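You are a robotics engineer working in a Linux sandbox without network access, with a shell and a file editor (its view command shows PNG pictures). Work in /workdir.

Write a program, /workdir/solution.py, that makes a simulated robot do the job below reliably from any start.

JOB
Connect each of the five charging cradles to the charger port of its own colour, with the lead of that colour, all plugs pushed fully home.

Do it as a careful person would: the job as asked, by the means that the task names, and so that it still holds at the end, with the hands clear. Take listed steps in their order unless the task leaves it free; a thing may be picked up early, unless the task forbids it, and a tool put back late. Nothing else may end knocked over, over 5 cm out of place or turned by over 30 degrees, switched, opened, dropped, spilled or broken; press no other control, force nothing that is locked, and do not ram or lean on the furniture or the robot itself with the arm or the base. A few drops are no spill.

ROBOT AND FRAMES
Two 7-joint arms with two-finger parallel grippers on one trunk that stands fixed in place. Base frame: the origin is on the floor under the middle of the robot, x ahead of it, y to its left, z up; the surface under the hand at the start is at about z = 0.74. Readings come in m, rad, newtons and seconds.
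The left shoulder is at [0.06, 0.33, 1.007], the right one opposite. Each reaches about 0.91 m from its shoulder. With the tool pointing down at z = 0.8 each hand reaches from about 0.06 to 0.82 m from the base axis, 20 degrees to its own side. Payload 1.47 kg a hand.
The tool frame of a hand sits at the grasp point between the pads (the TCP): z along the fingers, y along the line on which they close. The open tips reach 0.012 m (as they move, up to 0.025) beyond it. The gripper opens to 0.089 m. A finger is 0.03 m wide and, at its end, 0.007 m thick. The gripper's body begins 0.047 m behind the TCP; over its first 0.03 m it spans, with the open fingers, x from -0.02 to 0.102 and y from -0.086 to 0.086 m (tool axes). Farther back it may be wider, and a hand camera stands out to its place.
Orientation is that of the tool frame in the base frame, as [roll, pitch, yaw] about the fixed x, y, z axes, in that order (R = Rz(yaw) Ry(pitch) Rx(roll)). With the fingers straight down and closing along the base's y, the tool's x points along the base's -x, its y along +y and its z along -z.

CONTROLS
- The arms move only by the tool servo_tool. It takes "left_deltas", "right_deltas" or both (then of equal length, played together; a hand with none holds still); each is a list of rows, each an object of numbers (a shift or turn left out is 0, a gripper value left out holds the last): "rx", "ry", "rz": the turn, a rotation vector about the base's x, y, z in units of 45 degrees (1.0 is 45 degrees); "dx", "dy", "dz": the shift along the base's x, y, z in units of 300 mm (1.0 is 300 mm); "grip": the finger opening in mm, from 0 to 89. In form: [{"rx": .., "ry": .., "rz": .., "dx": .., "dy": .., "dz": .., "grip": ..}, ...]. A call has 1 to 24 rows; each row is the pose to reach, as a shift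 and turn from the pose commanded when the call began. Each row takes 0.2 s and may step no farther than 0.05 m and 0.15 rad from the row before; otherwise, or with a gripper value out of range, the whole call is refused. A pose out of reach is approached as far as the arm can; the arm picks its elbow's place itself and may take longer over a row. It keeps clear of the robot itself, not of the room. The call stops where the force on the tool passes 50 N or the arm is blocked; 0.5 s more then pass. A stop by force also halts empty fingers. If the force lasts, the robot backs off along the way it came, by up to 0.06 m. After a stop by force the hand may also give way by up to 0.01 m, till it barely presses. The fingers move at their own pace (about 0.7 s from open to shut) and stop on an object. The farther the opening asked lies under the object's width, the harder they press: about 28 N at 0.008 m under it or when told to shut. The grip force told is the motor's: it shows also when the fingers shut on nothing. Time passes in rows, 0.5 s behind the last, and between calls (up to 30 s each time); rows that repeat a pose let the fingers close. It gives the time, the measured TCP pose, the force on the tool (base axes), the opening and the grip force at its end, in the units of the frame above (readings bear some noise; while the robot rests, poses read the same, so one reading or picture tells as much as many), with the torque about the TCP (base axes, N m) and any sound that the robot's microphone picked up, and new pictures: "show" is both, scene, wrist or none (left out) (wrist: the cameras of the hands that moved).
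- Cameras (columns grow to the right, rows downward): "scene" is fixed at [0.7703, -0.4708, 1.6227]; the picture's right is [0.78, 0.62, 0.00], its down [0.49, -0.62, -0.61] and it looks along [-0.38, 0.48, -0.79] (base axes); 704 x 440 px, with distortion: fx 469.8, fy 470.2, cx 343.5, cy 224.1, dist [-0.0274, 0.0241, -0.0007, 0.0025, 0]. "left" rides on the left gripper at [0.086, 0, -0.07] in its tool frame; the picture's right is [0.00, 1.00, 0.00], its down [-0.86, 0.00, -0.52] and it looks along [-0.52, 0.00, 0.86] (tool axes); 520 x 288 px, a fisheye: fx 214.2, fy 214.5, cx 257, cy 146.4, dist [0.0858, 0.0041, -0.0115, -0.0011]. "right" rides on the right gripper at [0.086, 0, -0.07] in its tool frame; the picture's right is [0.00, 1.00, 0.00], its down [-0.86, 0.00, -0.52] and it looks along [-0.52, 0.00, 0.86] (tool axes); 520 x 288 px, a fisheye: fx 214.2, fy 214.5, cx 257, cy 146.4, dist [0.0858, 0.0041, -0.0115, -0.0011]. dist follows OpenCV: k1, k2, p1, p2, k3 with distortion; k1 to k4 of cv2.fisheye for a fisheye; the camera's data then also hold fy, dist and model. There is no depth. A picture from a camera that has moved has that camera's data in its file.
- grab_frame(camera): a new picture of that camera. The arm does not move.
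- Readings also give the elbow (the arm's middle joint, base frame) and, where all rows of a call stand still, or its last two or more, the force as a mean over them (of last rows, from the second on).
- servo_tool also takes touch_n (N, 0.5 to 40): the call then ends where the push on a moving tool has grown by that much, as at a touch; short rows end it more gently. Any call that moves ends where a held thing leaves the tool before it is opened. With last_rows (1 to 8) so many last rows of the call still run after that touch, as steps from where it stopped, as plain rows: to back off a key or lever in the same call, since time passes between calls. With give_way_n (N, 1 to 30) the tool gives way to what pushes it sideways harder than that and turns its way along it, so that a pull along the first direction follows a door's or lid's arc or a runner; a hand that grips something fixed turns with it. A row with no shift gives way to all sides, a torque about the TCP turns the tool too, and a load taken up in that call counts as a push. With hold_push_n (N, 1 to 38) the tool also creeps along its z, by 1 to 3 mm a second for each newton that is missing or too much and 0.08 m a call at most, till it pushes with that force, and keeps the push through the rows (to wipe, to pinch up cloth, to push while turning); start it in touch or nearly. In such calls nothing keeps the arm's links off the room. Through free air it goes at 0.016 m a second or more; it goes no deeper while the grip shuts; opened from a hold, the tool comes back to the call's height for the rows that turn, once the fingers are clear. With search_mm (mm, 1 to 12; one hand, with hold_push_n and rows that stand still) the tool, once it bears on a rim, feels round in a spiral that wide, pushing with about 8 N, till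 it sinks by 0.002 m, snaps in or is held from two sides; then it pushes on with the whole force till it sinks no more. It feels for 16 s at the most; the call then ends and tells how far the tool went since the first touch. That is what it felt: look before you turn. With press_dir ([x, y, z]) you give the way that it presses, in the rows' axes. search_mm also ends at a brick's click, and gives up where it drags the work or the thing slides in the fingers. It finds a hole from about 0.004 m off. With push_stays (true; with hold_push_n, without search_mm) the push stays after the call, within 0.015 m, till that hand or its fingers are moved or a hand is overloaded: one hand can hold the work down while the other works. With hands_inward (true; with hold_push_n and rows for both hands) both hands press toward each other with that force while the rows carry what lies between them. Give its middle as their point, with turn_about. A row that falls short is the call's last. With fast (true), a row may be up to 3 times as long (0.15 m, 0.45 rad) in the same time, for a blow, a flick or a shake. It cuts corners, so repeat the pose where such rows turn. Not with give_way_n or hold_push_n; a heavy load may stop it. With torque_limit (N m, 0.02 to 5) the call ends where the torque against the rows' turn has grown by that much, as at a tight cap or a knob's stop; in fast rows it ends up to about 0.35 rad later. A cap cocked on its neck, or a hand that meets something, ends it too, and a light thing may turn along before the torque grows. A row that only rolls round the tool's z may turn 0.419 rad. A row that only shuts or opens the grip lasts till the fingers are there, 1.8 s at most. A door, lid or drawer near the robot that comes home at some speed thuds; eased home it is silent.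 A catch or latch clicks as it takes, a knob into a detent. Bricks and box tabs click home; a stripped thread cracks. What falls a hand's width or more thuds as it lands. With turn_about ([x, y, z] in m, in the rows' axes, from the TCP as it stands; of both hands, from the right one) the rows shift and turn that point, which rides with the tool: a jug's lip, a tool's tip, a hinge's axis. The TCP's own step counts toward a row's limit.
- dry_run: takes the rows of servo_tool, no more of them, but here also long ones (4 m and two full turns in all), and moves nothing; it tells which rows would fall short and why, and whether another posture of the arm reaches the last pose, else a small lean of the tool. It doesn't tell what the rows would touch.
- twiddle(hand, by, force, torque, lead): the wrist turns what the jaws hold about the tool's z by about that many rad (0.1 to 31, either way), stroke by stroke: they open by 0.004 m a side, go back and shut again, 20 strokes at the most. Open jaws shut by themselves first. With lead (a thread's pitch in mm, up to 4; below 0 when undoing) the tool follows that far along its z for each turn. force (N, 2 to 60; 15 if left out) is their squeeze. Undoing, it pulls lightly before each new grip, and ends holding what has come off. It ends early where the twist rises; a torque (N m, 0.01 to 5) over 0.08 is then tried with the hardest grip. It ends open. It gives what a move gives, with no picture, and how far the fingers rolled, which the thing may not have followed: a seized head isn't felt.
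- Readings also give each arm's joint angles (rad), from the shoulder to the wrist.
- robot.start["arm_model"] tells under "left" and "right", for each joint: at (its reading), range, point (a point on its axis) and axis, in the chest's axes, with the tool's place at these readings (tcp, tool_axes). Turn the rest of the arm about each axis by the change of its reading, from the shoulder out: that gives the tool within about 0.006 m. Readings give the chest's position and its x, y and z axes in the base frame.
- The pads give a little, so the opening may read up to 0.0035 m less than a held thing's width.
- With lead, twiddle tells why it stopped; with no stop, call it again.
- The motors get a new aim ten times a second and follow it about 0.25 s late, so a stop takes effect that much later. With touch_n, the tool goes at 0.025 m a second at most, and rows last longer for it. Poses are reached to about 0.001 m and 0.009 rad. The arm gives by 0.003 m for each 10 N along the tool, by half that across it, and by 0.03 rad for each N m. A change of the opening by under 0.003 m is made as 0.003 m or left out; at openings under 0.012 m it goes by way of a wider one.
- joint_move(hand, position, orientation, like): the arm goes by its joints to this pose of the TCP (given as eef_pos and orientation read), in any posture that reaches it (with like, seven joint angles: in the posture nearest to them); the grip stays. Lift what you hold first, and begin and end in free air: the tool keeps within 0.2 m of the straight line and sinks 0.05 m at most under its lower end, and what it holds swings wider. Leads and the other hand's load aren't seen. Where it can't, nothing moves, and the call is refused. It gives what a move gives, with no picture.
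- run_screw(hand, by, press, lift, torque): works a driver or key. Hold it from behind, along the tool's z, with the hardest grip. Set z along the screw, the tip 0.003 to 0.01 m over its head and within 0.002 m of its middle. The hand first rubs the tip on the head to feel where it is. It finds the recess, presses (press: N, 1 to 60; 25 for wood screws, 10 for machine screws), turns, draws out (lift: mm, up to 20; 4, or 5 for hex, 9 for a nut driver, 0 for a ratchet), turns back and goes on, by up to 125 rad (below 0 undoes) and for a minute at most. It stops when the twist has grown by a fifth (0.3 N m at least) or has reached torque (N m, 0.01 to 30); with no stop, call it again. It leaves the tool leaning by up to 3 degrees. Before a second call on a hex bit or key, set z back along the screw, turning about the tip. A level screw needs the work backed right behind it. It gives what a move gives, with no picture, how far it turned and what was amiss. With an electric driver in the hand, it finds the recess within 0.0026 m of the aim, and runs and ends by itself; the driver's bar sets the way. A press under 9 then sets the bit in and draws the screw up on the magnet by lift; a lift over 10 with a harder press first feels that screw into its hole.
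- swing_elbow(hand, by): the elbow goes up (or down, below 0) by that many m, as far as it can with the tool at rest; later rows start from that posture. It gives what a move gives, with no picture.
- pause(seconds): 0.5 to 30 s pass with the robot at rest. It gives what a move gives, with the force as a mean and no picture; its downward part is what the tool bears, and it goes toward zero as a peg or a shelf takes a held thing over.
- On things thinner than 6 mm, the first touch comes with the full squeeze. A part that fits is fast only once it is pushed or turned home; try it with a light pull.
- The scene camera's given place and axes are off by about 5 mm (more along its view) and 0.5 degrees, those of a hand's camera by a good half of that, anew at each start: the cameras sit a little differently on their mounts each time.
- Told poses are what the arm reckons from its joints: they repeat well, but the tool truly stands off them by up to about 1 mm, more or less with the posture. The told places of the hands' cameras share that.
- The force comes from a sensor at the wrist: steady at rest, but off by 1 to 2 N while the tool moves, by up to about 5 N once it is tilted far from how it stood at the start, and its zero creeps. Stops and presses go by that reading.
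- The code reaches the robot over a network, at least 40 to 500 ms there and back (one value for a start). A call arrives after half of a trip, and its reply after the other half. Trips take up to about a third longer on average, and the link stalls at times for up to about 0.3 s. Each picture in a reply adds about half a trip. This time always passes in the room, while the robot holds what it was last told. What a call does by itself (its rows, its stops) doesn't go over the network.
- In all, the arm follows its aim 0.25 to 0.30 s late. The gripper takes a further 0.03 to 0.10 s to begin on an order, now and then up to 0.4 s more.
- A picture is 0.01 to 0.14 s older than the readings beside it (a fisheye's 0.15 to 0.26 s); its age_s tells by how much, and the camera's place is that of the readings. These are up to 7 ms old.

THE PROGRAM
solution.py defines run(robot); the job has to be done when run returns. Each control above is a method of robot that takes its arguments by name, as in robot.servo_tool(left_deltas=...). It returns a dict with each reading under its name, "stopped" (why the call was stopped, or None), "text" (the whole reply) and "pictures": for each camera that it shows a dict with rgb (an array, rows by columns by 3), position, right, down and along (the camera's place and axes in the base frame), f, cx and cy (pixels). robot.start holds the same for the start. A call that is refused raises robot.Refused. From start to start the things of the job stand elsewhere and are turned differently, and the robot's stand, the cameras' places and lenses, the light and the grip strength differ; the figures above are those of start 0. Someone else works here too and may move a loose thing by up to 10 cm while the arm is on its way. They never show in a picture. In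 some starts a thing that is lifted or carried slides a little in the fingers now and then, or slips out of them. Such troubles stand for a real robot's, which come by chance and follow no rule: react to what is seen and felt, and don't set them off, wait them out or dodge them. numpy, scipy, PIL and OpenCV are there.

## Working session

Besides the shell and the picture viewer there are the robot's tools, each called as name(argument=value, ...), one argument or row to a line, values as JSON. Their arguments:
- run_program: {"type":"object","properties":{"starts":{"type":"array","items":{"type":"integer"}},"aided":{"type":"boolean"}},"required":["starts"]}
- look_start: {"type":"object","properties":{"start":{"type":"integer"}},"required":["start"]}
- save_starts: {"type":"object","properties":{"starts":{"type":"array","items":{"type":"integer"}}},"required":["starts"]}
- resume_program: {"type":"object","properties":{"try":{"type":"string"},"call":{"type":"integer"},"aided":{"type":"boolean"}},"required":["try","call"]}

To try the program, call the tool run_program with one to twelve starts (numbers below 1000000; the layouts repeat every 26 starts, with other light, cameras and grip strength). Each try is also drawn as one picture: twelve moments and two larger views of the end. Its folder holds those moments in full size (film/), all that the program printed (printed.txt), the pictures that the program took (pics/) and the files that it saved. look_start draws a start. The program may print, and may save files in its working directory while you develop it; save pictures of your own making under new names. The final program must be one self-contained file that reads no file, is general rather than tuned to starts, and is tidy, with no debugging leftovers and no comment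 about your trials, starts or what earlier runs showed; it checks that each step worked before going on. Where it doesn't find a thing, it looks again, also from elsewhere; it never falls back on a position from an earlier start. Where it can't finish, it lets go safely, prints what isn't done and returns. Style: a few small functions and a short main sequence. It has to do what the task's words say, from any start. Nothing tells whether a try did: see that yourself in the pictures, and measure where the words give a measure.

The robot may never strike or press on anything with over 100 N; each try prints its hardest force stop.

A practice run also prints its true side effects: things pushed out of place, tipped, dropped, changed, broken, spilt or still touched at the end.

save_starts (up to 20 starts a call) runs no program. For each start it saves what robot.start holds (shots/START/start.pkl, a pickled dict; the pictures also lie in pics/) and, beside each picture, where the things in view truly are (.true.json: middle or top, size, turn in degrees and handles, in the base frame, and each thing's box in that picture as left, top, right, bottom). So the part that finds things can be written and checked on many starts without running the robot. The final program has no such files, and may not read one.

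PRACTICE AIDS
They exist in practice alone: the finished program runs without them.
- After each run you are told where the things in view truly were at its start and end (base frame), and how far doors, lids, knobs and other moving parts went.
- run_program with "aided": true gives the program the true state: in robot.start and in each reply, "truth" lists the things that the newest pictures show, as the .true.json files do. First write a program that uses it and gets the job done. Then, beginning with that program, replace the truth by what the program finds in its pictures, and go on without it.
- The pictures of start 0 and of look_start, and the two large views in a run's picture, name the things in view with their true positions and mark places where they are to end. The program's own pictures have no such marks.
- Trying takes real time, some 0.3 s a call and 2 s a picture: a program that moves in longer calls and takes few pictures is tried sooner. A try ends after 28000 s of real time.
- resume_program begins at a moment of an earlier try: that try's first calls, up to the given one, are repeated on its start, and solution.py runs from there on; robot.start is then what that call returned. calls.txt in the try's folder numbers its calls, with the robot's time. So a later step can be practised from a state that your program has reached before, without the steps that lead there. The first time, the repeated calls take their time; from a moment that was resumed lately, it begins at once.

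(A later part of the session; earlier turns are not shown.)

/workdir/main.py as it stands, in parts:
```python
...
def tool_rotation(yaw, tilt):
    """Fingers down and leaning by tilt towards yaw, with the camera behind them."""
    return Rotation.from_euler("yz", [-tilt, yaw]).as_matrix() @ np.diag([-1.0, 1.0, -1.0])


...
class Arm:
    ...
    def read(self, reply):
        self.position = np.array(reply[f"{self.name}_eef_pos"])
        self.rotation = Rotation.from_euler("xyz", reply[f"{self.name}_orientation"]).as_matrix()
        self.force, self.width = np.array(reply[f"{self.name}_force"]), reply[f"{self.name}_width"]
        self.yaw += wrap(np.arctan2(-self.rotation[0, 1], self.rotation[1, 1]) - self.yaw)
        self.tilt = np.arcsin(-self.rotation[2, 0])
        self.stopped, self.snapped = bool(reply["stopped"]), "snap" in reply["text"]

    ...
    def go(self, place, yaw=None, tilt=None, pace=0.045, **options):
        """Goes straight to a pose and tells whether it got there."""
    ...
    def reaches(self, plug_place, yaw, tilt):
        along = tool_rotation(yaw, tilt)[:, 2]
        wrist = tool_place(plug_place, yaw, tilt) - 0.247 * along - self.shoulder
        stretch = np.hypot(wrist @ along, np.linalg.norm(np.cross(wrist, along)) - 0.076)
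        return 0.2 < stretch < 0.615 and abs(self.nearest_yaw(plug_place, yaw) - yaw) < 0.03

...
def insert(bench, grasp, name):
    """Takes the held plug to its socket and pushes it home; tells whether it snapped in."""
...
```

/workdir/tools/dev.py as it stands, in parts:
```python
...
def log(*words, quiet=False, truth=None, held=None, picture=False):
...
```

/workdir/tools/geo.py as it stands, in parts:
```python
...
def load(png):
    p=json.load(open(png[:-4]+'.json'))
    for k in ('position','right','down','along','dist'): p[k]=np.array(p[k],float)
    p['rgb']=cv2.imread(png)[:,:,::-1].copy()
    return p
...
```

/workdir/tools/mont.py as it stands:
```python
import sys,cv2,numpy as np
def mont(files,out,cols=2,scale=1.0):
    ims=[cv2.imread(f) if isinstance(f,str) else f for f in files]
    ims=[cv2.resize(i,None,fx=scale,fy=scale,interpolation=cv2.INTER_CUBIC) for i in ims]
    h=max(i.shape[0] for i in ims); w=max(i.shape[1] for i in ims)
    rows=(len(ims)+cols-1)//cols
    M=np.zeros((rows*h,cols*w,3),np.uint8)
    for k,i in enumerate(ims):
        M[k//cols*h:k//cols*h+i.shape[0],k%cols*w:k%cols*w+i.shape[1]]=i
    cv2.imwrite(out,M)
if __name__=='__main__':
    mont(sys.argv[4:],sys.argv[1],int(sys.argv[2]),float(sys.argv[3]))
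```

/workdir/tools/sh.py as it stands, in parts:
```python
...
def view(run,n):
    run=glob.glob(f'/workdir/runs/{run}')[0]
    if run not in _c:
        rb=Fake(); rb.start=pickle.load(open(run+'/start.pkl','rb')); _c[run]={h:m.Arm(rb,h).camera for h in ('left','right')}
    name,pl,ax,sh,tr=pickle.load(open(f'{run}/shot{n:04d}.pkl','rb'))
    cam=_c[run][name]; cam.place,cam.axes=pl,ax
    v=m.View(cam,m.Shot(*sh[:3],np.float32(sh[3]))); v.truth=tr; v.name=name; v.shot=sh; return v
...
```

View /workdir/v/a.png

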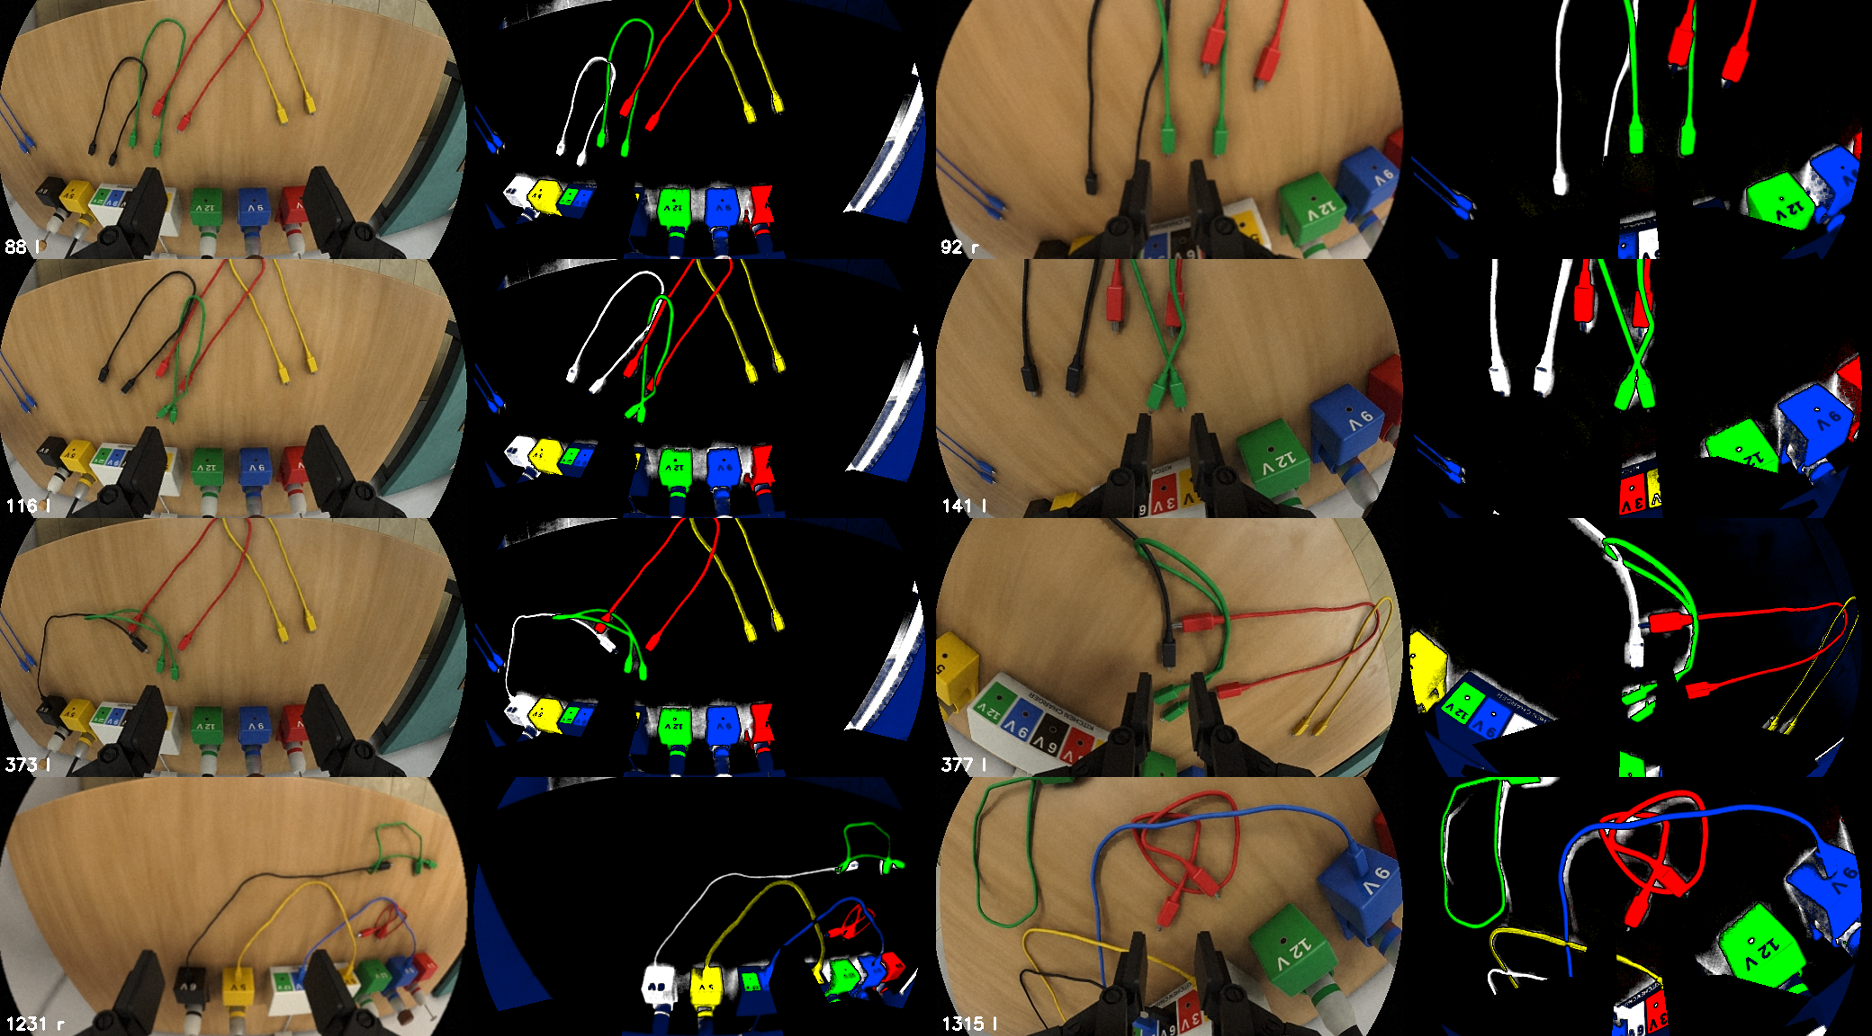

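```bash
cd /workdir; cat > tools/lg.sh <<'E'
#!/bin/bash
# lg.sh run from to [width]
awk -v a=$2 -v b=$3 '{n=substr($2,2)+0; if(n>=a&&n<=b)print}' /workdir/runs/$1/log.txt | grep -v -E ' (face|hole|sockets|mount) ' | sed -e 's/: the force on the tool changed.*/ touch/' -e 's/\[(.*)\] F/F/' | cut -c1-${4:-190}
E
chmod +x tools/lg.sh; grep -n -E "MOVE \('(blue|yellow)" runs/009_start0/log.txt runs/009_start2/log.txt | cut -c1-120 | head -30; tools/lg.sh 009_start0 760 930 | grep -v -E 'plugs|inspect|STOP|aim'; python - <<'E'
import json
print(open('/workdir/runs/009_start2/calls.txt').read().split('\n')[324:332])
E
```

```text
runs/009_start0/log.txt:238:1269.2 #827 MOVE ('blue', 'cradle') (0.5613 -0.2171 24d q0.87) 0.084 False
runs/009_start0/log.txt:246:1317.6 #851 MOVE ('blue', 'port') (0.5714 -0.2516 -62d q0.84) 0.014 True
runs/009_start0/log.txt:254:1375.4 #888 MOVE ('blue', 'cradle') (0.5964 0.0930 26d q0.86) 0.306 True
runs/009_start0/log.txt:262:1431.8 #924 MOVE ('yellow', 'port') (0.4846 0.4206 79d q0.82) 0.122 True
runs/009_start0/log.txt:270:1494.9 #963 MOVE ('yellow', 'cradle') (0.5467 0.0266 -46d q0.82) -0.11 True
runs/009_start2/log.txt:118: 661.2 #406 MOVE ('blue', 'cradle') (0.6268 -0.2501 24d q0.84) 0.084 False
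runs/009_start2/log.txt:127: 717.1 #433 MOVE ('blue', 'port') (0.6401 -0.2937 -59d q0.81) 0.014 True
runs/009_start2/log.txt:135: 777.6 #465 MOVE ('blue', 'cradle') (0.6451 0.0450 18d q0.63) 0.304 True
runs/009_start2/log.txt:142: 813.6 #487 MOVE ('blue', 'cradle') (0.6532 0.0396 19d q0.69) 0.304 True
runs/009_start2/log.txt:148: 847.6 #508 MOVE ('blue', 'cradle') (0.6534 0.0396 19d q0.69) 0.304 True
runs/009_start2/log.txt:154: 879.8 #529 MOVE ('blue', 'cradle') (0.6533 0.0394 19d q0.68) 0.304 True
runs/009_start2/log.txt:160: 912.3 #550 MOVE ('blue', 'cradle') (0.6541 0.0391 20d q0.70) 0.304 True
runs/009_start2/log.txt:165: 943.6 #569 MOVE ('blue', 'cradle') (0.6535 0.0391 18d q0.69) 0.304 True
runs/009_start2/log.txt:171: 978.2 #590 MOVE ('blue', 'cradle') (0.6545 0.0386 18d q0.67) 0.304 True
runs/009_start2/log.txt:177:1012.1 #611 MOVE ('blue', 'cradle') (0.6453 0.0433 14d q0.67) 0.304 True
runs/009_start2/log.txt:184:1047.1 #633 MOVE ('yellow', 'cradle') (0.6265 0.3681 0d q0.74) 0.052 False
runs/009_start2/log.txt:192:1102.3 #658 MOVE ('yellow', 'port') (0.5195 0.3539 59d q0.84) 0.122 True
runs/009_start2/log.txt:198:1127.4 #675 MOVE ('yellow', 'port') (0.5075 0.3715 55d q0.81) 0.122 True
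runs/009_start2/log.txt:204:1157.9 #697 MOVE ('yellow', 'port') (0.4952 0.3813 62d q0.84) 0.122 True
runs/009_start2/log.txt:210:1183.1 #714 MOVE ('yellow', 'port') (0.4918 0.3839 65d q0.81) 0.122 True
runs/009_start2/log.txt:216:1210.7 #733 MOVE ('yellow', 'port') (0.4924 0.3828 65d q0.82) 0.122 True
runs/009_start2/log.txt:221:1235.6 #750 MOVE ('yellow', 'port') (0.4903 0.3846 64d q0.81) 0.122 True
runs/009_start2/log.txt:227:1263.1 #769 MOVE ('yellow', 'port') (0.4888 0.3848 63d q0.83) 0.122 True
runs/009_start2/log.txt:233:1288.5 #786 MOVE ('yellow', 'port') (0.4885 0.3852 64d q0.82) 0.122 True
runs/009_start2/log.txt:241:1337.3 #813 MOVE ('yellow', 'cradle') (0.5105 0.0652 0d q0.71) 0.052 True
runs/009_start2/log.txt:329:1833.9 #1096 MOVE ('blue', 'cradle') (0.6536 0.0383 17d q0.67) 0.304 True
runs/009_start2/log.txt:335:1866.1 #1117 MOVE ('blue', 'cradle') (0.6478 0.0427 12d q0.69) 0.304 True
runs/009_start2/log.txt:342:1903.4 #1141 MOVE ('blue', 'cradle') (0.6447 0.0423 13d q0.65) 0.304 True
runs/009_start2/log.txt:349:1940.6 #1165 MOVE ('blue', 'cradle') (0.6548 0.0380 16d q0.66) 0.304 True
runs/009_start2/log.txt:355:1976.4 #1188 MOVE ('blue', 'cradle') (0.6451 0.0426 13d q0.64) 0.304 True
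1165.2 #765 MOVE ('red', 'port') (0.5603 -0.0404 -43d q0.81) 0.086 True
1172.9 #769 clutter 150 (0, 0.029)
1183.0 #775 pick left tilt 0.0 yaw -43.0 back 0.029 flip False off [ 0.4  0.  -0.5] w 0.0067 F [-0.2 -1.1  1.6] | INHAND [ 1.6 -0.2  4. ] dyaw -179 tilt 99 [ 0.5402 -0.0235  0.749 ]
1183.0 #775 spot [0.59401789 0.09       0.746     ]
1194.2 #779 carry True [0.5755 0.0903 0.8413] w 0.0064 F [ 0.  -1.3  0.2] | INHAND [ 1.6 -0.4  2.8] dyaw -179 tilt 99 [0.595  0.0898 0.824 ]
1198.8 #781 lay [0.5478 0.0904 0.7683] w 0.0064 F [ 0.4 -1.1  2.1] | INHAND [ 1.3 -0.5  3.8] dyaw -179 tilt 99 [0.567  0.0898 0.752 ]
1210.5 #790 MOVE ('red', 'port') (0.5336 -0.0091 -53d q0.89) 0.086 True
1217.7 #794 clutter 1 (0, 0.029)
1230.6 #804 pick left tilt 0.0 yaw -53.0 back 0 flip False off [ 0.5 -0.5  3.2] w 0.0235 F [ 0.3 -0.8  1.5] | INHAND [-0.8 -1.3 -3.3] dyaw -2 tilt 90 [ 0.5335 -0.0126  0.746 ]
1240.5 #812 pick left tilt 0.0 yaw -42.0 back 0.029 flip False off [ 0.1  0.8 -0.4] w 0.0061 F [ 0.4 -1.1  0.8] | INHAND [30.1 -4.7  0.9] dyaw -6 tilt 90 [ 0.5377 -0.0107  0.746 ]
1240.5 #812 spot [0.59401789 0.186      0.746     ]
1254.1 #816 carry True [0.5764 0.1859 0.8408] w 0.0061 F [ 0.4 -1.4  0.7] | INHAND [29.6 -4.3  0.4] dyaw -7 tilt 90 [0.6239 0.1814 0.821 ]
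1258.5 #818 lay [0.5475 0.1859 0.7687] w 0.0061 F [ 0.3 -0.7  2.6] | INHAND [  4.  -30.3   0.5] dyaw 106 tilt 99 [0.5694 0.1555 0.749 ]
1269.2 #827 MOVE ('blue', 'cradle') (0.5613 -0.2171 24d q0.87) 0.084 False
1273.6 #830 clutter 8 (0, 0.029)
1283.4 #836 pick right tilt 0.0 yaw 24.0 back 0 flip False off [-0.1  0.   0.4] w 0.0119 F [0.4 0.2 0.5] | INHAND [-0.   0.4 -0.4] dyaw 1 tilt 90 [ 0.5608 -0.2155  0.746 ]
1283.4 #836 spot [0.59401789 0.09       0.746     ]
1303.1 #840 carry True [0.5769 0.09   0.8419] w 0.0119 F [ 0.5  0.1 -0.1] | INHAND [ 0.2  0.1 -0.7] dyaw 0 tilt 90 [0.595 0.09  0.821]
1307.0 #842 lay [0.5762 0.09   0.7666] w 0.0119 F [0.2 0.4 0.6] | INHAND [-0.2  0.1 -0.4] dyaw 0 tilt 90 [0.594 0.09  0.746]
1317.6 #851 MOVE ('blue', 'port') (0.5714 -0.2516 -62d q0.84) 0.014 True
1322.3 #854 clutter 0 (0, 0.029)
1331.2 #860 pick right tilt 0.0 yaw -64.0 back 0 flip False off [0.5 0.3 0. ] w 0.0119 F [0.4 0.4 0.4] | INHAND [0.4 0.3 0. ] dyaw -0 tilt 90 [ 0.5707 -0.2517  0.746 ]
1346.9 #864 carry True [0.589  0.0141 0.8413] w 0.0119 F [0.1 0.2 0.1] | INHAND [ 0.1 -0.1 -0.2] dyaw 0 tilt 90 [0.607 0.014 0.821]
1364.0 #878 push True 9.7 F [-15.6  -6.6   6.2] end [0.6445 0.014  0.7962]
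1375.4 #888 MOVE ('blue', 'cradle') (0.5964 0.0930 26d q0.86) 0.306 True
1382.3 #892 clutter 2 (0, 0.029)
1393.1 #900 pick left tilt 0.0 yaw 23.0 back 0 flip False off [-0.  -0.5 -0.2] w 0.0119 F [ 0.8 -0.8  0.8] | INHAND [-0.3  0.4  1.2] dyaw -0 tilt 87 [0.597  0.0941 0.747 ]
1406.4 #903 carry True [0.5885 0.3053 0.8404] w 0.0119 F [ 0.3 -0.8  0.7] | INHAND [-0.4 -0.3  0.8] dyaw 0 tilt 86 [0.606 0.305 0.821]
1420.4 #914 push True 9.2 F [-13.    2.4   3.6] end [0.6446 0.3055 0.7965]
1431.8 #924 MOVE ('yellow', 'port') (0.4846 0.4206 79d q0.82) 0.122 True
1437.6 #927 clutter 7 (1, 0.029)
['325 527.9 s pause', '326 528.2 s grab_frame', '327 530.2 s servo_tool', '328 531.4 s servo_tool', '329 532.5 s servo_tool', '330 533.5 s servo_tool', '331 536.6 s servo_tool', '332 538.0 s pause']
```

```bash
cd /workdir; python tools/sh.py 009_start0 3 827 851 888 892 924 963 1000; cp v/a.png v/b.png; python tools/sh.py 009_start2 3 211 326 433 465 469 658 662 813 1348; tools/lg.sh 009_start2 465 490; tools/lg.sh 009_start2 658 680
```

```text
 777.6 #465 plugs blue ['(0.6451 0.0450 18d q0.63)', '(0.7119 -0.0126 165d q0.55)'] | TRUE (0.6544 0.0430 0.750 18d t79) (0.7130 0.0140 0.776 0d t90)
 777.6 #465 MOVE ('blue', 'cradle') (0.6451 0.0450 18d q0.63) 0.304 True
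 785.1 #469 inspect left ['(0.6550 0.0437 17d q0.91)'] | TRUE (0.6544 0.0430 0.750 18d t79) (0.7130 0.0140 0.776 0d t90)
 789.1 #472 inspect left ['(0.6550 0.0437 17d q0.89)', '(0.6871 0.0198 24d q0.55)'] | TRUE (0.6544 0.0430 0.750 18d t79) (0.7130 0.0140 0.776 0d t90)
 789.1 #472 clutter 157 (120, 0.099)
 800.4 #477   STOP stopped in row 5 (left hand) touch
 800.4 #478 pick left tilt 0.0 yaw 31.0 back 0.099 flip False off [ 1.  -0.   3.1] w 0.0236 F [-0.1  0.9  1.2] | INHAND [ 94.6 -21.4   1.4] dyaw -13 tilt 80 [0.6544 0.043  0.75  ]
 813.6 #487 plugs blue ['(0.6532 0.0396 19d q0.69)', '(0.7123 -0.0114 158d q0.61)', '(0.6679 0.0271 31d q0.52)'] | TRUE (0.6544 0.0428 0.750 17d t80) (0.7130 0.0140 0.776 0d t90)
 813.6 #487 MOVE ('blue', 'cradle') (0.6532 0.0396 19d q0.69) 0.304 True
1102.3 #658 plugs yellow ['(0.5195 0.3539 59d q0.84)', '(0.5095 0.0642 0d q0.79)'] | TRUE (0.5209 0.3550 0.746 58d t90) (0.5090 0.0630 0.746 0d t90)
1102.3 #658 MOVE ('yellow', 'port') (0.5195 0.3539 59d q0.84) 0.122 True
1106.9 #661 inspect left ['(0.5205 0.3547 58d q0.85)'] | TRUE (0.5209 0.3550 0.746 58d t90) (0.5090 0.0630 0.746 0d t90)
1106.9 #661 clutter 259 (0, 0.049)
1115.2 #665   STOP stopped in row 5 (left hand) touch
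1115.2 #666 pick left tilt 0.0 yaw 58.0 back 0.049 flip False off [ 0.4 -0.4  3. ] w 0.0236 F [0.3 0.7 1.6] | INHAND [57.8 20.7 -2.5] dyaw -4 tilt 90 [0.5086 0.3725 0.746 ]
1127.4 #675 plugs yellow ['(0.5075 0.3715 55d q0.81)', '(0.5095 0.0643 0d q0.80)'] | TRUE (0.5086 0.3725 0.746 54d t90) (0.5090 0.0625 0.746 -2d t90)
1127.4 #675 MOVE ('yellow', 'port') (0.5075 0.3715 55d q0.81) 0.122 True
1132.0 #678 inspect left ['(0.5080 0.3717 54d q0.90)'] | TRUE (0.5086 0.3725 0.746 54d t90) (0.5090 0.0625 0.746 -2d t90)
1132.0 #678 clutter 220 (0, 0.039)
```

View /workdir/v/b.png

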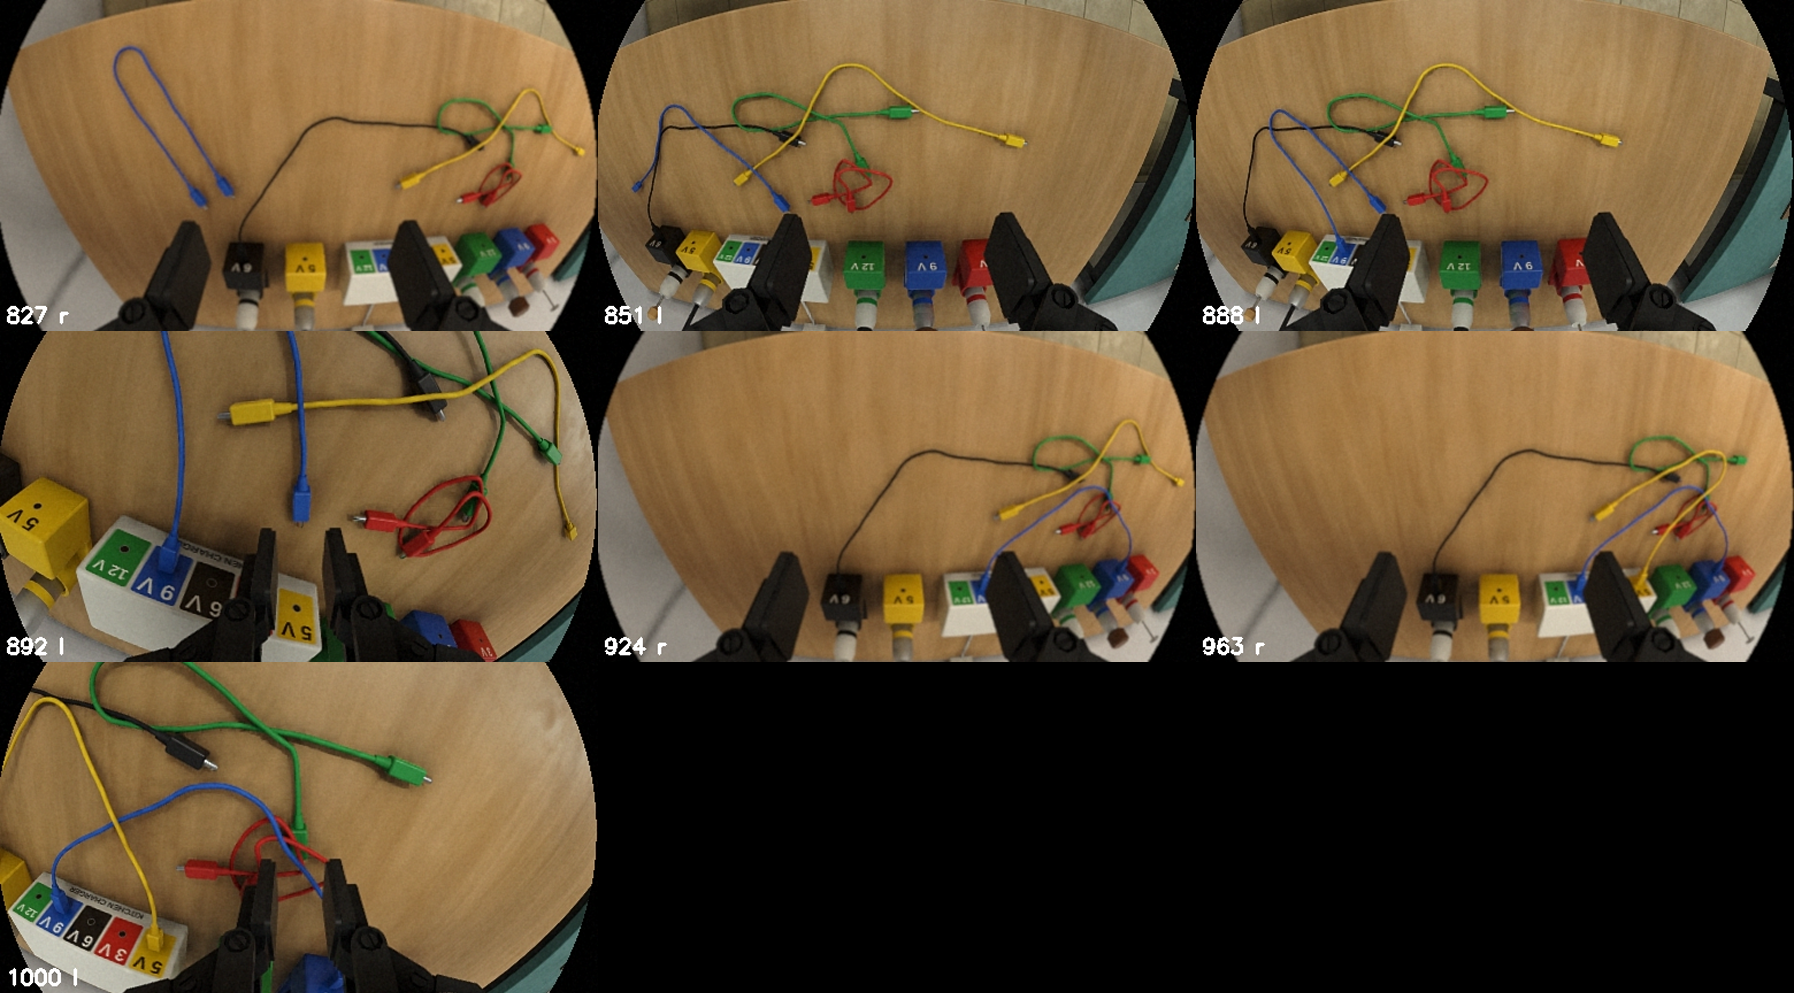

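View /workdir/v/a.png

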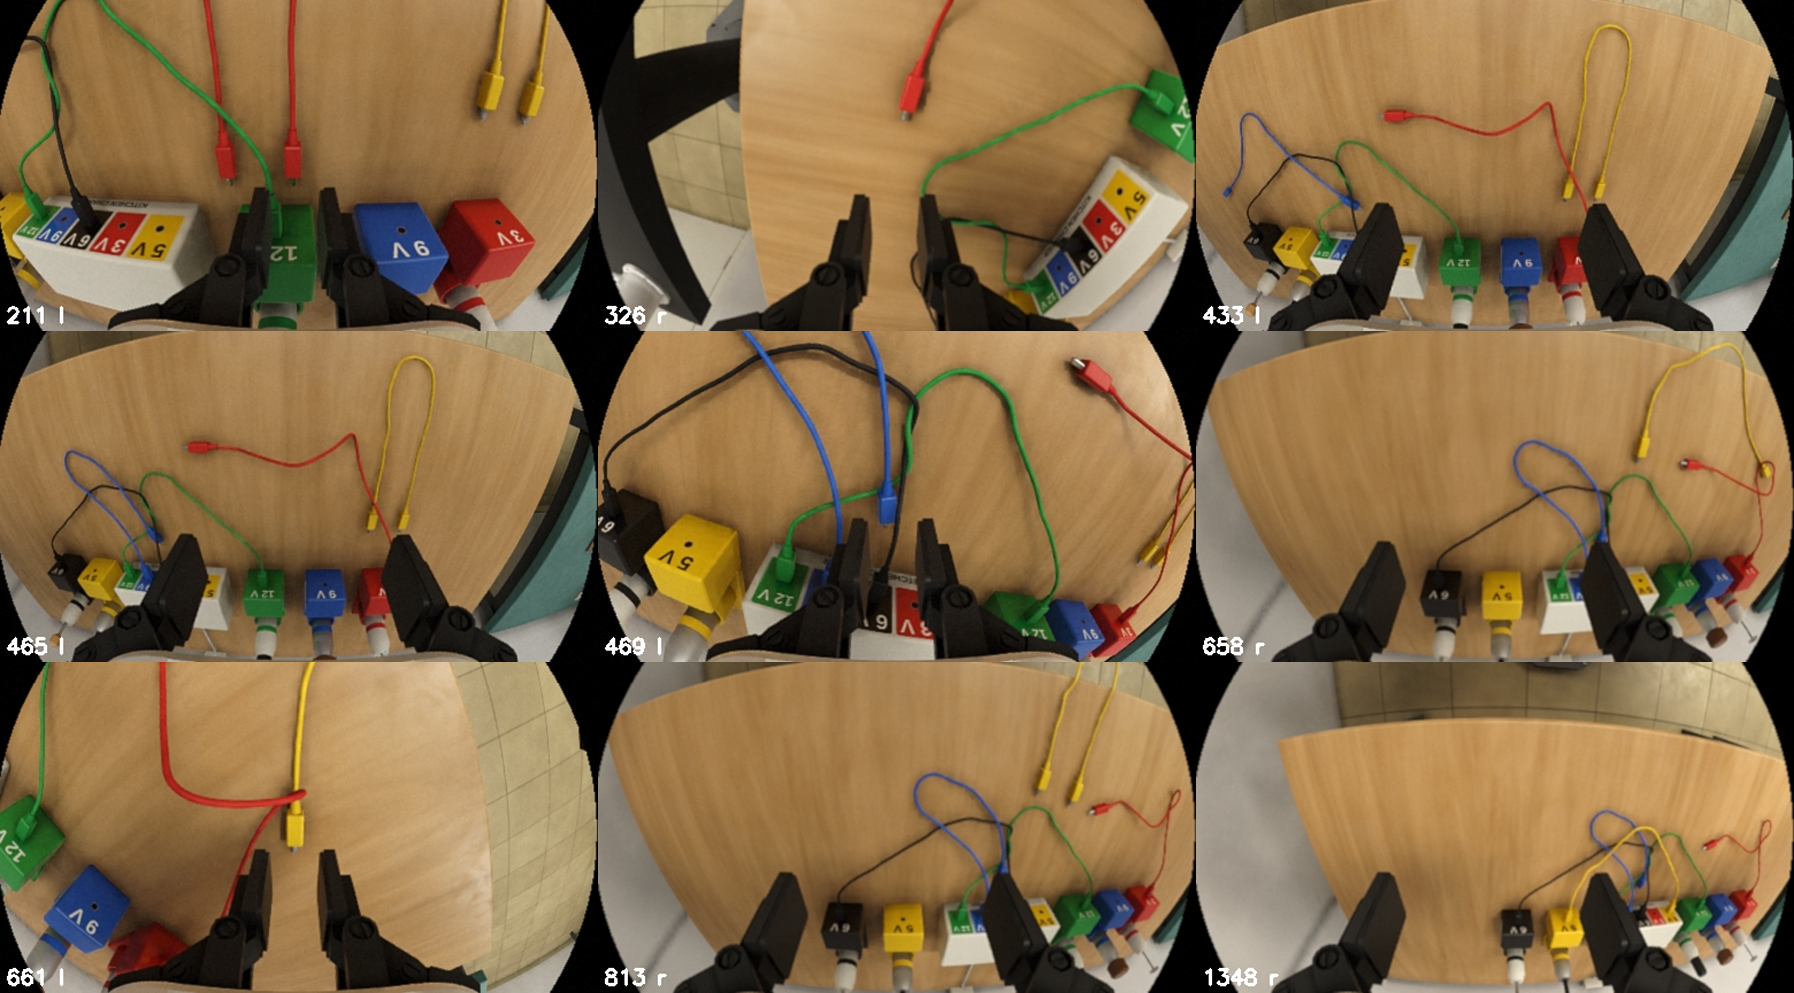

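```bash
cd /workdir; cat > solution.py <<'E'
import sys; sys.path.insert(0,'/workdir')
import main as m, numpy as np, pickle
from scipy.spatial.transform import Rotation
m.log=lambda *a,**k:None
def run(robot):
    L,R=m.Arm(robot,'left'),m.Arm(robot,'right'); out={}
    for a,o in ((L,R),(R,L)):
        o.go(np.array([0.40,0.5*o.side,0.98]),0,0.2,grip=0.024)
        a.go(np.array([0.45,0.2*a.side,0.95]),0,0,grip=0.024)
        for z in (0.767,0.842):
         for x in (0.42,0.5,0.58,0.66):
          for y in (-0.25,-0.2,-0.15,-0.1,-0.05,0,0.1,0.2,0.35,0.5):
            if (z>0.8 and y>0.05) or np.hypot(x-0.06,y-0.33)>0.76: continue
            for yaws in (np.arange(0,-121,-10),np.arange(0,211,10)):
                rows=[]
                for yaw in yaws:
                    d=np.array([x,y*a.side,z])-a.position; w=Rotation.from_matrix(m.tool_rotation(np.radians(yaw*a.side),0)@a.rotation.T).as_rotvec()
                    rows.append(dict(zip(('dx','dy','dz','rx','ry','rz'),map(float,[*d/0.3,*w/(np.pi/4)]))))
                try: t=robot.dry_run(**{a.name+'_deltas':rows})['text']
                except robot.Refused as e: t='REFUSED '+str(e)
                out[a.name,x,y,z,int(yaws[1])]=t
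    pickle.dump(out,open('reach.pkl','wb'))
E
python - <<'E'
import sys,glob,re; sys.path.insert(0,'tools')
from mont import mont
import cv2
o=[]
for run in ('009_start0','009_start2'):
    ns=[int(l.split()[1][1:]) for l in open(f'runs/{run}/log.txt') if ' aim ' in l]
    fs=sorted(glob.glob(f'runs/{run}/pics/*.png'),key=lambda f:int(f.split('/')[-1].split('_')[0]))
    import json
    for f in fs:
        if 'scene' in f: continue
        j=json.load(open(f[:-4]+'.json'))
        if 0.855<j['position'][2]<0.872 and j['position'][0]>0.52 and cv2.imread(f)[200:260,235:245].mean()<60: o.append(cv2.imread(f)[110:250,190:330])
print(len(o)); mont(o[:12],'v/a.png',6,2.2)
E
```

```text
21
```

run_program(
  starts=[2],
)

```text
start 2: the program ran to its end; ended at 81 s after 228 calls; force stops 0; side effects: none; picture: runs/010_start2/film.png
truly, at the start (base frame, m): red lead middle [0.546, 0.199, 0.742]; red plug middle [0.669, 0.224, 0.746], turned -90.0 degrees; red plug middle [0.67, 0.176, 0.746], turned -90.0 degrees; blue lead middle [0.515, -0.33, 0.742]; blue plug middle [0.616, -0.256, 0.746], turned -65.0 degrees; blue plug middle [0.637, -0.299, 0.746], turned -65.0 degrees; green lead middle [0.485, 0.024, 0.743]; green plug middle [0.609, 0.067, 0.746], turned -79.0 degrees; green plug middle [0.601, 0.027, 0.746], turned -81.0 degrees; yellow lead middle [0.488, 0.392, 0.742]; yellow plug middle [0.612, 0.415, 0.746], turned -91.0 degrees; yellow plug middle [0.611, 0.367, 0.746], turned -91.0 degrees; black lead middle [0.504, -0.029, 0.743]; black plug middle [0.624, -0.085, 0.746], turned -122.0 degrees; black plug middle [0.583, -0.117, 0.746], turned -118.0 degrees; candle lighter middle [0.806, -0.11, 0.832], turned -90.0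 degrees
truly, at the end (base frame, m): red lead middle [0.546, 0.199, 0.742]; red plug middle [0.669, 0.224, 0.746], turned -90.0 degrees; red plug middle [0.67, 0.176, 0.746], turned -90.0 degrees; blue lead middle [0.515, -0.33, 0.742]; blue plug middle [0.616, -0.256, 0.746], turned -65.0 degrees; blue plug middle [0.637, -0.299, 0.746], turned -65.0 degrees; green lead middle [0.485, 0.024, 0.743]; green plug middle [0.609, 0.067, 0.746], turned -79.0 degrees; green plug middle [0.601, 0.027, 0.746], turned -81.0 degrees; yellow lead middle [0.488, 0.392, 0.742]; yellow plug middle [0.612, 0.415, 0.746], turned -91.0 degrees; yellow plug middle [0.611, 0.367, 0.746], turned -91.0 degrees; black lead middle [0.504, -0.029, 0.743]; black plug middle [0.624, -0.085, 0.746], turned -122.0 degrees; black plug middle [0.583, -0.117, 0.746], turned -118.0 degrees; honey stirrer middle [0.806, -0.205, 0.831], turned -90.0 degrees
```

View /workdir/v/a.png

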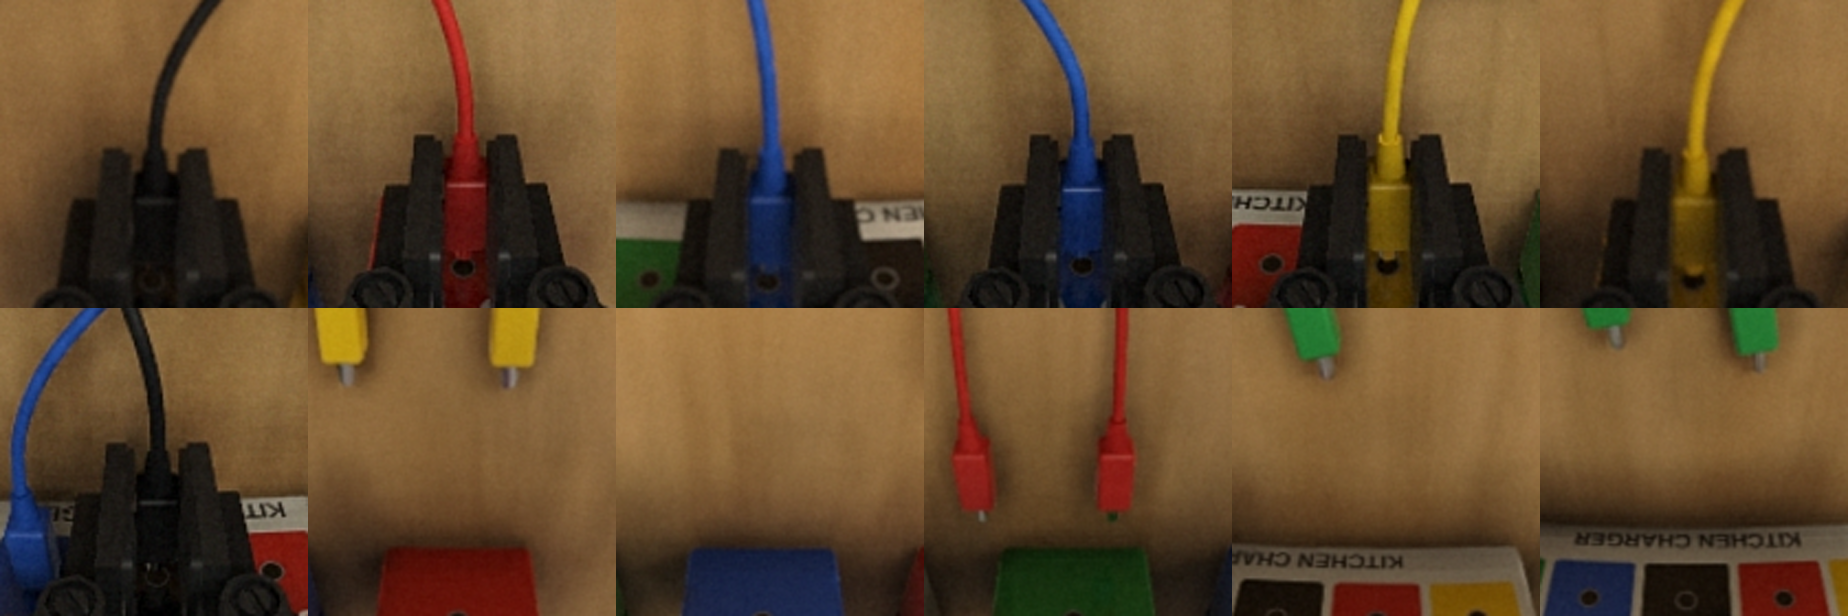

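```bash
cd /workdir; python - <<'E'
import pickle,re
o=pickle.load(open('runs/010_start2/reach.pkl','rb'))
ks=list(o); print(o[ks[0]][:700]); print(o[ks[1]][:900])
E
```

```text
left hand would fall short: row 10, 11, 12, 13 (row 10: joint 7 at its end (1 is at the shoulder); short by 0.0 m and 0.175 rad; another posture of the arm reaches the last pose)
left hand would fall short: row 19, 20, 21, 22 (row 19: joint 7 at its end (1 is at the shoulder); short by 0.0 m and 1.745 rad; another posture of the arm reaches the last pose)
```

```bash
cd /workdir; cat > tools/t5.py <<'E'
import pickle,re,sys; sys.path.insert(0,'.')
import main as m, numpy as np
o=pickle.load(open('runs/010_start2/reach.pkl','rb'))
class F: pass
rb=F(); rb.start=pickle.load(open('shots/2/start.pkl','rb')); A={h:m.Arm(rb,h) for h in ('left','right')}
def f(t,s):
    if 'every row' in t: return 'all'
    if 'REFUSED' in t: return 'REF'
    r=re.search(r'row ([\d, ]+) \(row \d+: ([^;(]*)',t); rows=[int(x) for x in r[1].split(',')]
    return f"{s*(rows[0]-1)}{'' if 'joint 7' in r[2] else '!'+r[2][:9]}"
for h in ('left','right'):
  for z in (0.767,0.842):
    for x in (0.42,0.5,0.58,0.66):
        out=[]
        for y in (-0.25,-0.2,-0.15,-0.1,-0.05,0,0.1,0.2,0.35,0.5):
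            if (h,x,y,z,10) not in o: continue
            a=A[h]; p=np.array([x+0.018,y*a.side,z-0.02]); ok=[d for d in range(-120,211,5) if a.reaches(p,np.radians(d*a.side),0)]
            out.append(f"y{y}: {f(o[h,x,y,z,-10],-10)}..{f(o[h,x,y,z,10],10)} [{ok[0] if ok else ''},{ok[-1] if ok else ''}]")
        print(h[0],z,x,' | '.join(out))
E
python tools/t5.py; python -c "
import pickle
s=pickle.load(open('/workdir/shots/2/start.pkl','rb'))
print(s['arm_model']['right'])"
```

```text
l 0.767 0.42 y-0.25: -90..180 [-85,25] | y-0.2: -90..180 [-85,155] | y-0.15: -90..180 [-80,155] | y-0.1: -100..180 [-80,160] | y-0.05: -90..180 [-75,165] | y0: -90..180 [-70,170] | y0.1: -90..180 [-60,180] | y0.2: -80..180 [-50,190] | y0.35: -50..180 [-25,190] | y0.5: -30..180 [-5,190]
l 0.767 0.5 y-0.25: -10!the arm i..10!the arm i [,] | y-0.2: -80..180 [-80,5] | y-0.15: -80..180 [-75,165] | y-0.1: -80!joint 1, ..180 [-70,165] | y-0.05: -80..180 [-70,170] | y0: -80..180 [-65,175] | y0.1: -80..180 [-55,185] | y0.2: -70..180 [-45,190] | y0.35: -50..180 [-25,190] | y0.5: -30..180 [-10,190]
l 0.767 0.58 y-0.2: 0!the arm i..0!the arm i [,] | y-0.15: -70..180 [,] | y-0.1: -70..180 [-70,55] | y-0.05: -70!joint 1, ..180!joint 1,  [-65,175] | y0: -70..180 [-60,180] | y0.1: -70..180 [-50,185] | y0.2: -60..180 [-45,190] | y0.35: -50..180 [-25,190] | y0.5: -30..180 [-10,190]
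l 0.767 0.66 y-0.1: 0!the arm i..0!the arm i [,] | y-0.05: -60..180 [,] | y0: -60..180 [-55,25] | y0.1: -60..180 [-50,190] | y0.2: -50..180 [-40,190] | y0.35: -40..180 [-25,190] | y0.5: -20..180 [-15,190]
l 0.842 0.42 y-0.25: -90..180 [-85,10] | y-0.2: -90..180 [-85,155] | y-0.15: -90..180 [-80,155] | y-0.1: -100..180 [-80,160] | y-0.05: -100..180 [-75,165] | y0: -90..180 [-70,170]
l 0.842 0.5 y-0.25: 0!the arm i..0!the arm i [,] | y-0.2: -80..180 [-80,-20] | y-0.15: -80..180 [-75,165] | y-0.1: -80..180 [-70,165] | y-0.05: -80..180 [-70,170] | y0: -80..180 [-65,175]
l 0.842 0.58 y-0.2: 0!the arm i..0!the arm i [,] | y-0.15: -70..180 [,] | y-0.1: -70..180 [-70,40] | y-0.05: -70!joint 1, ..180!joint 1,  [-65,175] | y0: -70..180 [-60,180]
l 0.842 0.66 y-0.1: 0!the arm i..0!the arm i [,] | y-0.05: -50..180 [,] | y0: -60..180 [-55,0]
r 0.767 0.42 y-0.25: -90..190 [-85,25] | y-0.2: -90..190 [-85,155] | y-0.15: -90..190 [-80,155] | y-0.1: -100..190 [-80,160] | y-0.05: -90..190 [-75,165] | y0: -90..190 [-70,170] | y0.1: -90..190 [-60,180] | y0.2: -80..190 [-50,190] | y0.35: -50..190 [-25,190] | y0.5: -30..190 [-5,190]
r 0.767 0.5 y-0.25: -10!the arm i..10!the arm i [,] | y-0.2: -80..190 [-80,5] | y-0.15: -80..190 [-75,165] | y-0.1: -80..190 [-70,165] | y-0.05: -80..190 [-70,170] | y0: -80..190 [-65,175] | y0.1: -80..190 [-55,185] | y0.2: -70..190 [-45,190] | y0.35: -50..190 [-25,190] | y0.5: -30..190 [-10,190]
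r 0.767 0.58 y-0.2: 0!the arm i..0!the arm i [,] | y-0.15: -70..190 [,] | y-0.1: -70..190 [-70,55] | y-0.05: -70..190 [-65,175] | y0: -70..190 [-60,180] | y0.1: -70..190 [-50,185] | y0.2: -60..190 [-45,190] | y0.35: -50..190 [-25,190] | y0.5: -30..190 [-10,190]
r 0.767 0.66 y-0.1: 0!the arm i..0!the arm i [,] | y-0.05: -60..190 [,] | y0: -60..190 [-55,25] | y0.1: -60..190 [-50,190] | y0.2: -50..190 [-40,190] | y0.35: -40..190 [-25,190] | y0.5: -20..190 [-15,190]
r 0.842 0.42 y-0.25: -90..190 [-85,10] | y-0.2: -90..190 [-85,155] | y-0.15: -90..190 [-80,155] | y-0.1: -100..190 [-80,160] | y-0.05: -100..190 [-75,165] | y0: -90..190 [-70,170]
r 0.842 0.5 y-0.25: 0!the arm i..0!the arm i [,] | y-0.2: -80..190 [-80,-20] | y-0.15: -80..190 [-75,165] | y-0.1: -80..190 [-70,165] | y-0.05: -80..190 [-70,170] | y0: -80..190 [-65,175]
r 0.842 0.58 y-0.2: 0!the arm i..0!the arm i [,] | y-0.15: -70..190 [,] | y-0.1: -70..190 [-70,40] | y-0.05: -70..190 [-65,175] | y0: -70..190 [-60,180]
r 0.842 0.66 y-0.1: 0!the arm i..0!the arm i [,] | y-0.05: -50..190 [,] | y0: -60..190 [-55,0]
{'at': [0.80355, -0.14556, -0.29339, 2.01533, -0.04241, 1.26693, -2.6152], 'range': [[-3.05433, 3.05433], [-2.02458, 2.05949], [-3.05433, 3.05433], [-0.05236, 3.15905], [-3.05433, 3.05433], [-1.65806, 3.10669], [-3.05433, 3.05433]], 'point': [[0.06, -0.33, 0.0], [0.06, -0.33, 0.0], [0.0305, -0.3606, 0.2899], [0.0759, -0.3354, 0.2972], [0.3802, -0.1625, 0.2683], [0.3802, -0.1625, 0.2683], [0.4458, -0.1243, 0.1712]], 'axis': [[0.0, 0.0, 1.0], [-0.7199, 0.6941, 0.0], [-0.1007, -0.1045, 0.9894], [-0.4905, 0.8705, 0.042], [0.8248, 0.4792, -0.3], [-0.5019, 0.8649, 0.0016], [-0.0015, 0.001, -1.0]], 'slides': [False, False, False, False, False, False, False], 'tcp': [0.4456, -0.1241, 0.0214], 'tool_axes': [[-1.0, 0.0005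, 0.0015], [0.0005, 1.0, 0.001], [-0.0015, 0.001, -1.0]]}
```

```bash
cd /workdir; python - <<'E'
import sys; sys.path.insert(0,'tools')
from sh import *
from scipy.spatial.transform import Rotation as R
for n in (319,322,326,267):
    v=view('009_start2',n); print(n,v.name,v.shot[0],np.degrees(R.from_matrix(v.shot[1]).as_euler('xyz')).round(1))
E
sed -n 270,280p runs/009_start2/calls.txt; sed -n 320,332p runs/009_start2/calls.txt; python - <<'E'
import sys; sys.path.insert(0,'/workdir/tools')
from mont import mont
import glob
fs=sorted(glob.glob('/workdir/runs/009_start2/film/*')); print(fs)
E
```

```text
319 left [0.4926 0.2573 0.9495] [-179.9    0.   179.9]
322 right [ 0.4918 -0.122   0.9492] [-179.7    0.  -179.9]
326 right [0.5004 0.0972 0.8496] [179.8  -0.2 104. ]
267 right [0.4696 0.1012 0.8263] [179.8   0.1 104.3]
270 435.7 s pause
271 437.6 s servo_tool
272 439.1 s servo_tool
273 439.4 s grab_frame
274 443.4 s servo_tool
275 445.2 s servo_tool
276 445.5 s grab_frame
277 449.6 s servo_tool
278 449.9 s grab_frame
279 451.3 s servo_tool
280 452.7 s servo_tool
320 518.9 s servo_tool
321 520.3 s pause
322 520.6 s grab_frame
323 523.2 s servo_tool
324 526.5 s servo_tool
325 527.9 s pause
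326 528.2 s grab_frame
327 530.2 s servo_tool
328 531.4 s servo_tool
329 532.5 s servo_tool
330 533.5 s servo_tool
331 536.6 s servo_tool
332 538.0 s pause
['/workdir/runs/009_start2/film/00_0s.png', '/workdir/runs/009_start2/film/01_48s.png', '/workdir/runs/009_start2/film/02_129s.png', '/workdir/runs/009_start2/film/03_203s.png', '/workdir/runs/009_start2/film/04_319s.png', '/workdir/runs/009_start2/film/05_495s.png', '/workdir/runs/009_start2/film/06_756s.png', '/workdir/runs/009_start2/film/07_932s.png', '/workdir/runs/009_start2/film/08_1149s.png', '/workdir/runs/009_start2/film/09_1417s.png', '/workdir/runs/009_start2/film/10_1932s.png', '/workdir/runs/009_start2/film/11_2226s.png']
```

```bash
cd /workdir; cat > solution.py <<'E'
import sys; sys.path.insert(0,'/workdir')
import main as m, numpy as np, pickle
from scipy.spatial.transform import Rotation
m.log=lambda *a,**k:None
np.set_printoptions(suppress=True,linewidth=200,legacy='1.25',precision=3)
class Spy:
    def __init__(s,r): s.r=r; s.start=r.start
    def __getattr__(s,n):
        def c(**k):
            s.last=getattr(s.r,n)(**k); return s.last
        return c
def run(robot):
    robot=Spy(robot); f=open('log.txt','w')
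    L,R=m.Arm(robot,'left'),m.Arm(robot,'right')
    def go(a,p,yaw,tilt=0):
        p=np.array(p)*[1,a.side,1]; yaw=np.radians(yaw*a.side)
        d=p-a.position; w=Rotation.from_matrix(m.tool_rotation(yaw,tilt)@a.rotation.T).as_rotvec()
        dry=robot.dry_run(**{a.name+'_deltas':[dict(zip(('dx','dy','dz','rx','ry','rz'),map(float,[*d/0.3,*w/(np.pi/4)])))]})['text']
        ok=a.go(p,yaw,tilt,grip=0.024); r=robot.last
        print(a.name,p,round(np.degrees(yaw)),ok,*(() if ok else (a.position,round(np.degrees(a.yaw)),r[a.name+'_elbow'],r[a.name+'_joint angles'],dry,[l for l in r['text'].split('\n') if not l.startswith(('clock','left_','right_','chest'))])),file=f,flush=True)
    for a,o in ((R,L),(L,R)):
      for park in ((0.42,0.45,0.96),(0.40,0.55,1.0)):
        go(a,(0.49,0.12,0.95),0)
        go(o,park,0,0.2)
        for p,yaw in (((0.5,-0.149,0.83),93),((0.47,-0.1,0.84),76),((0.47,-0.1,0.84),0),((0.45,-0.2,0.84),-40),((0.45,-0.2,0.84),30),((0.55,-0.15,0.84),0),((0.55,-0.1,0.84),90),((0.42,0,0.84),120)):
            go(a,(0.49,0.12,0.95),0); go(a,p,yaw)
      go(a,(0.49,0.3,0.95),0)
E
```

```text
(no output)
```

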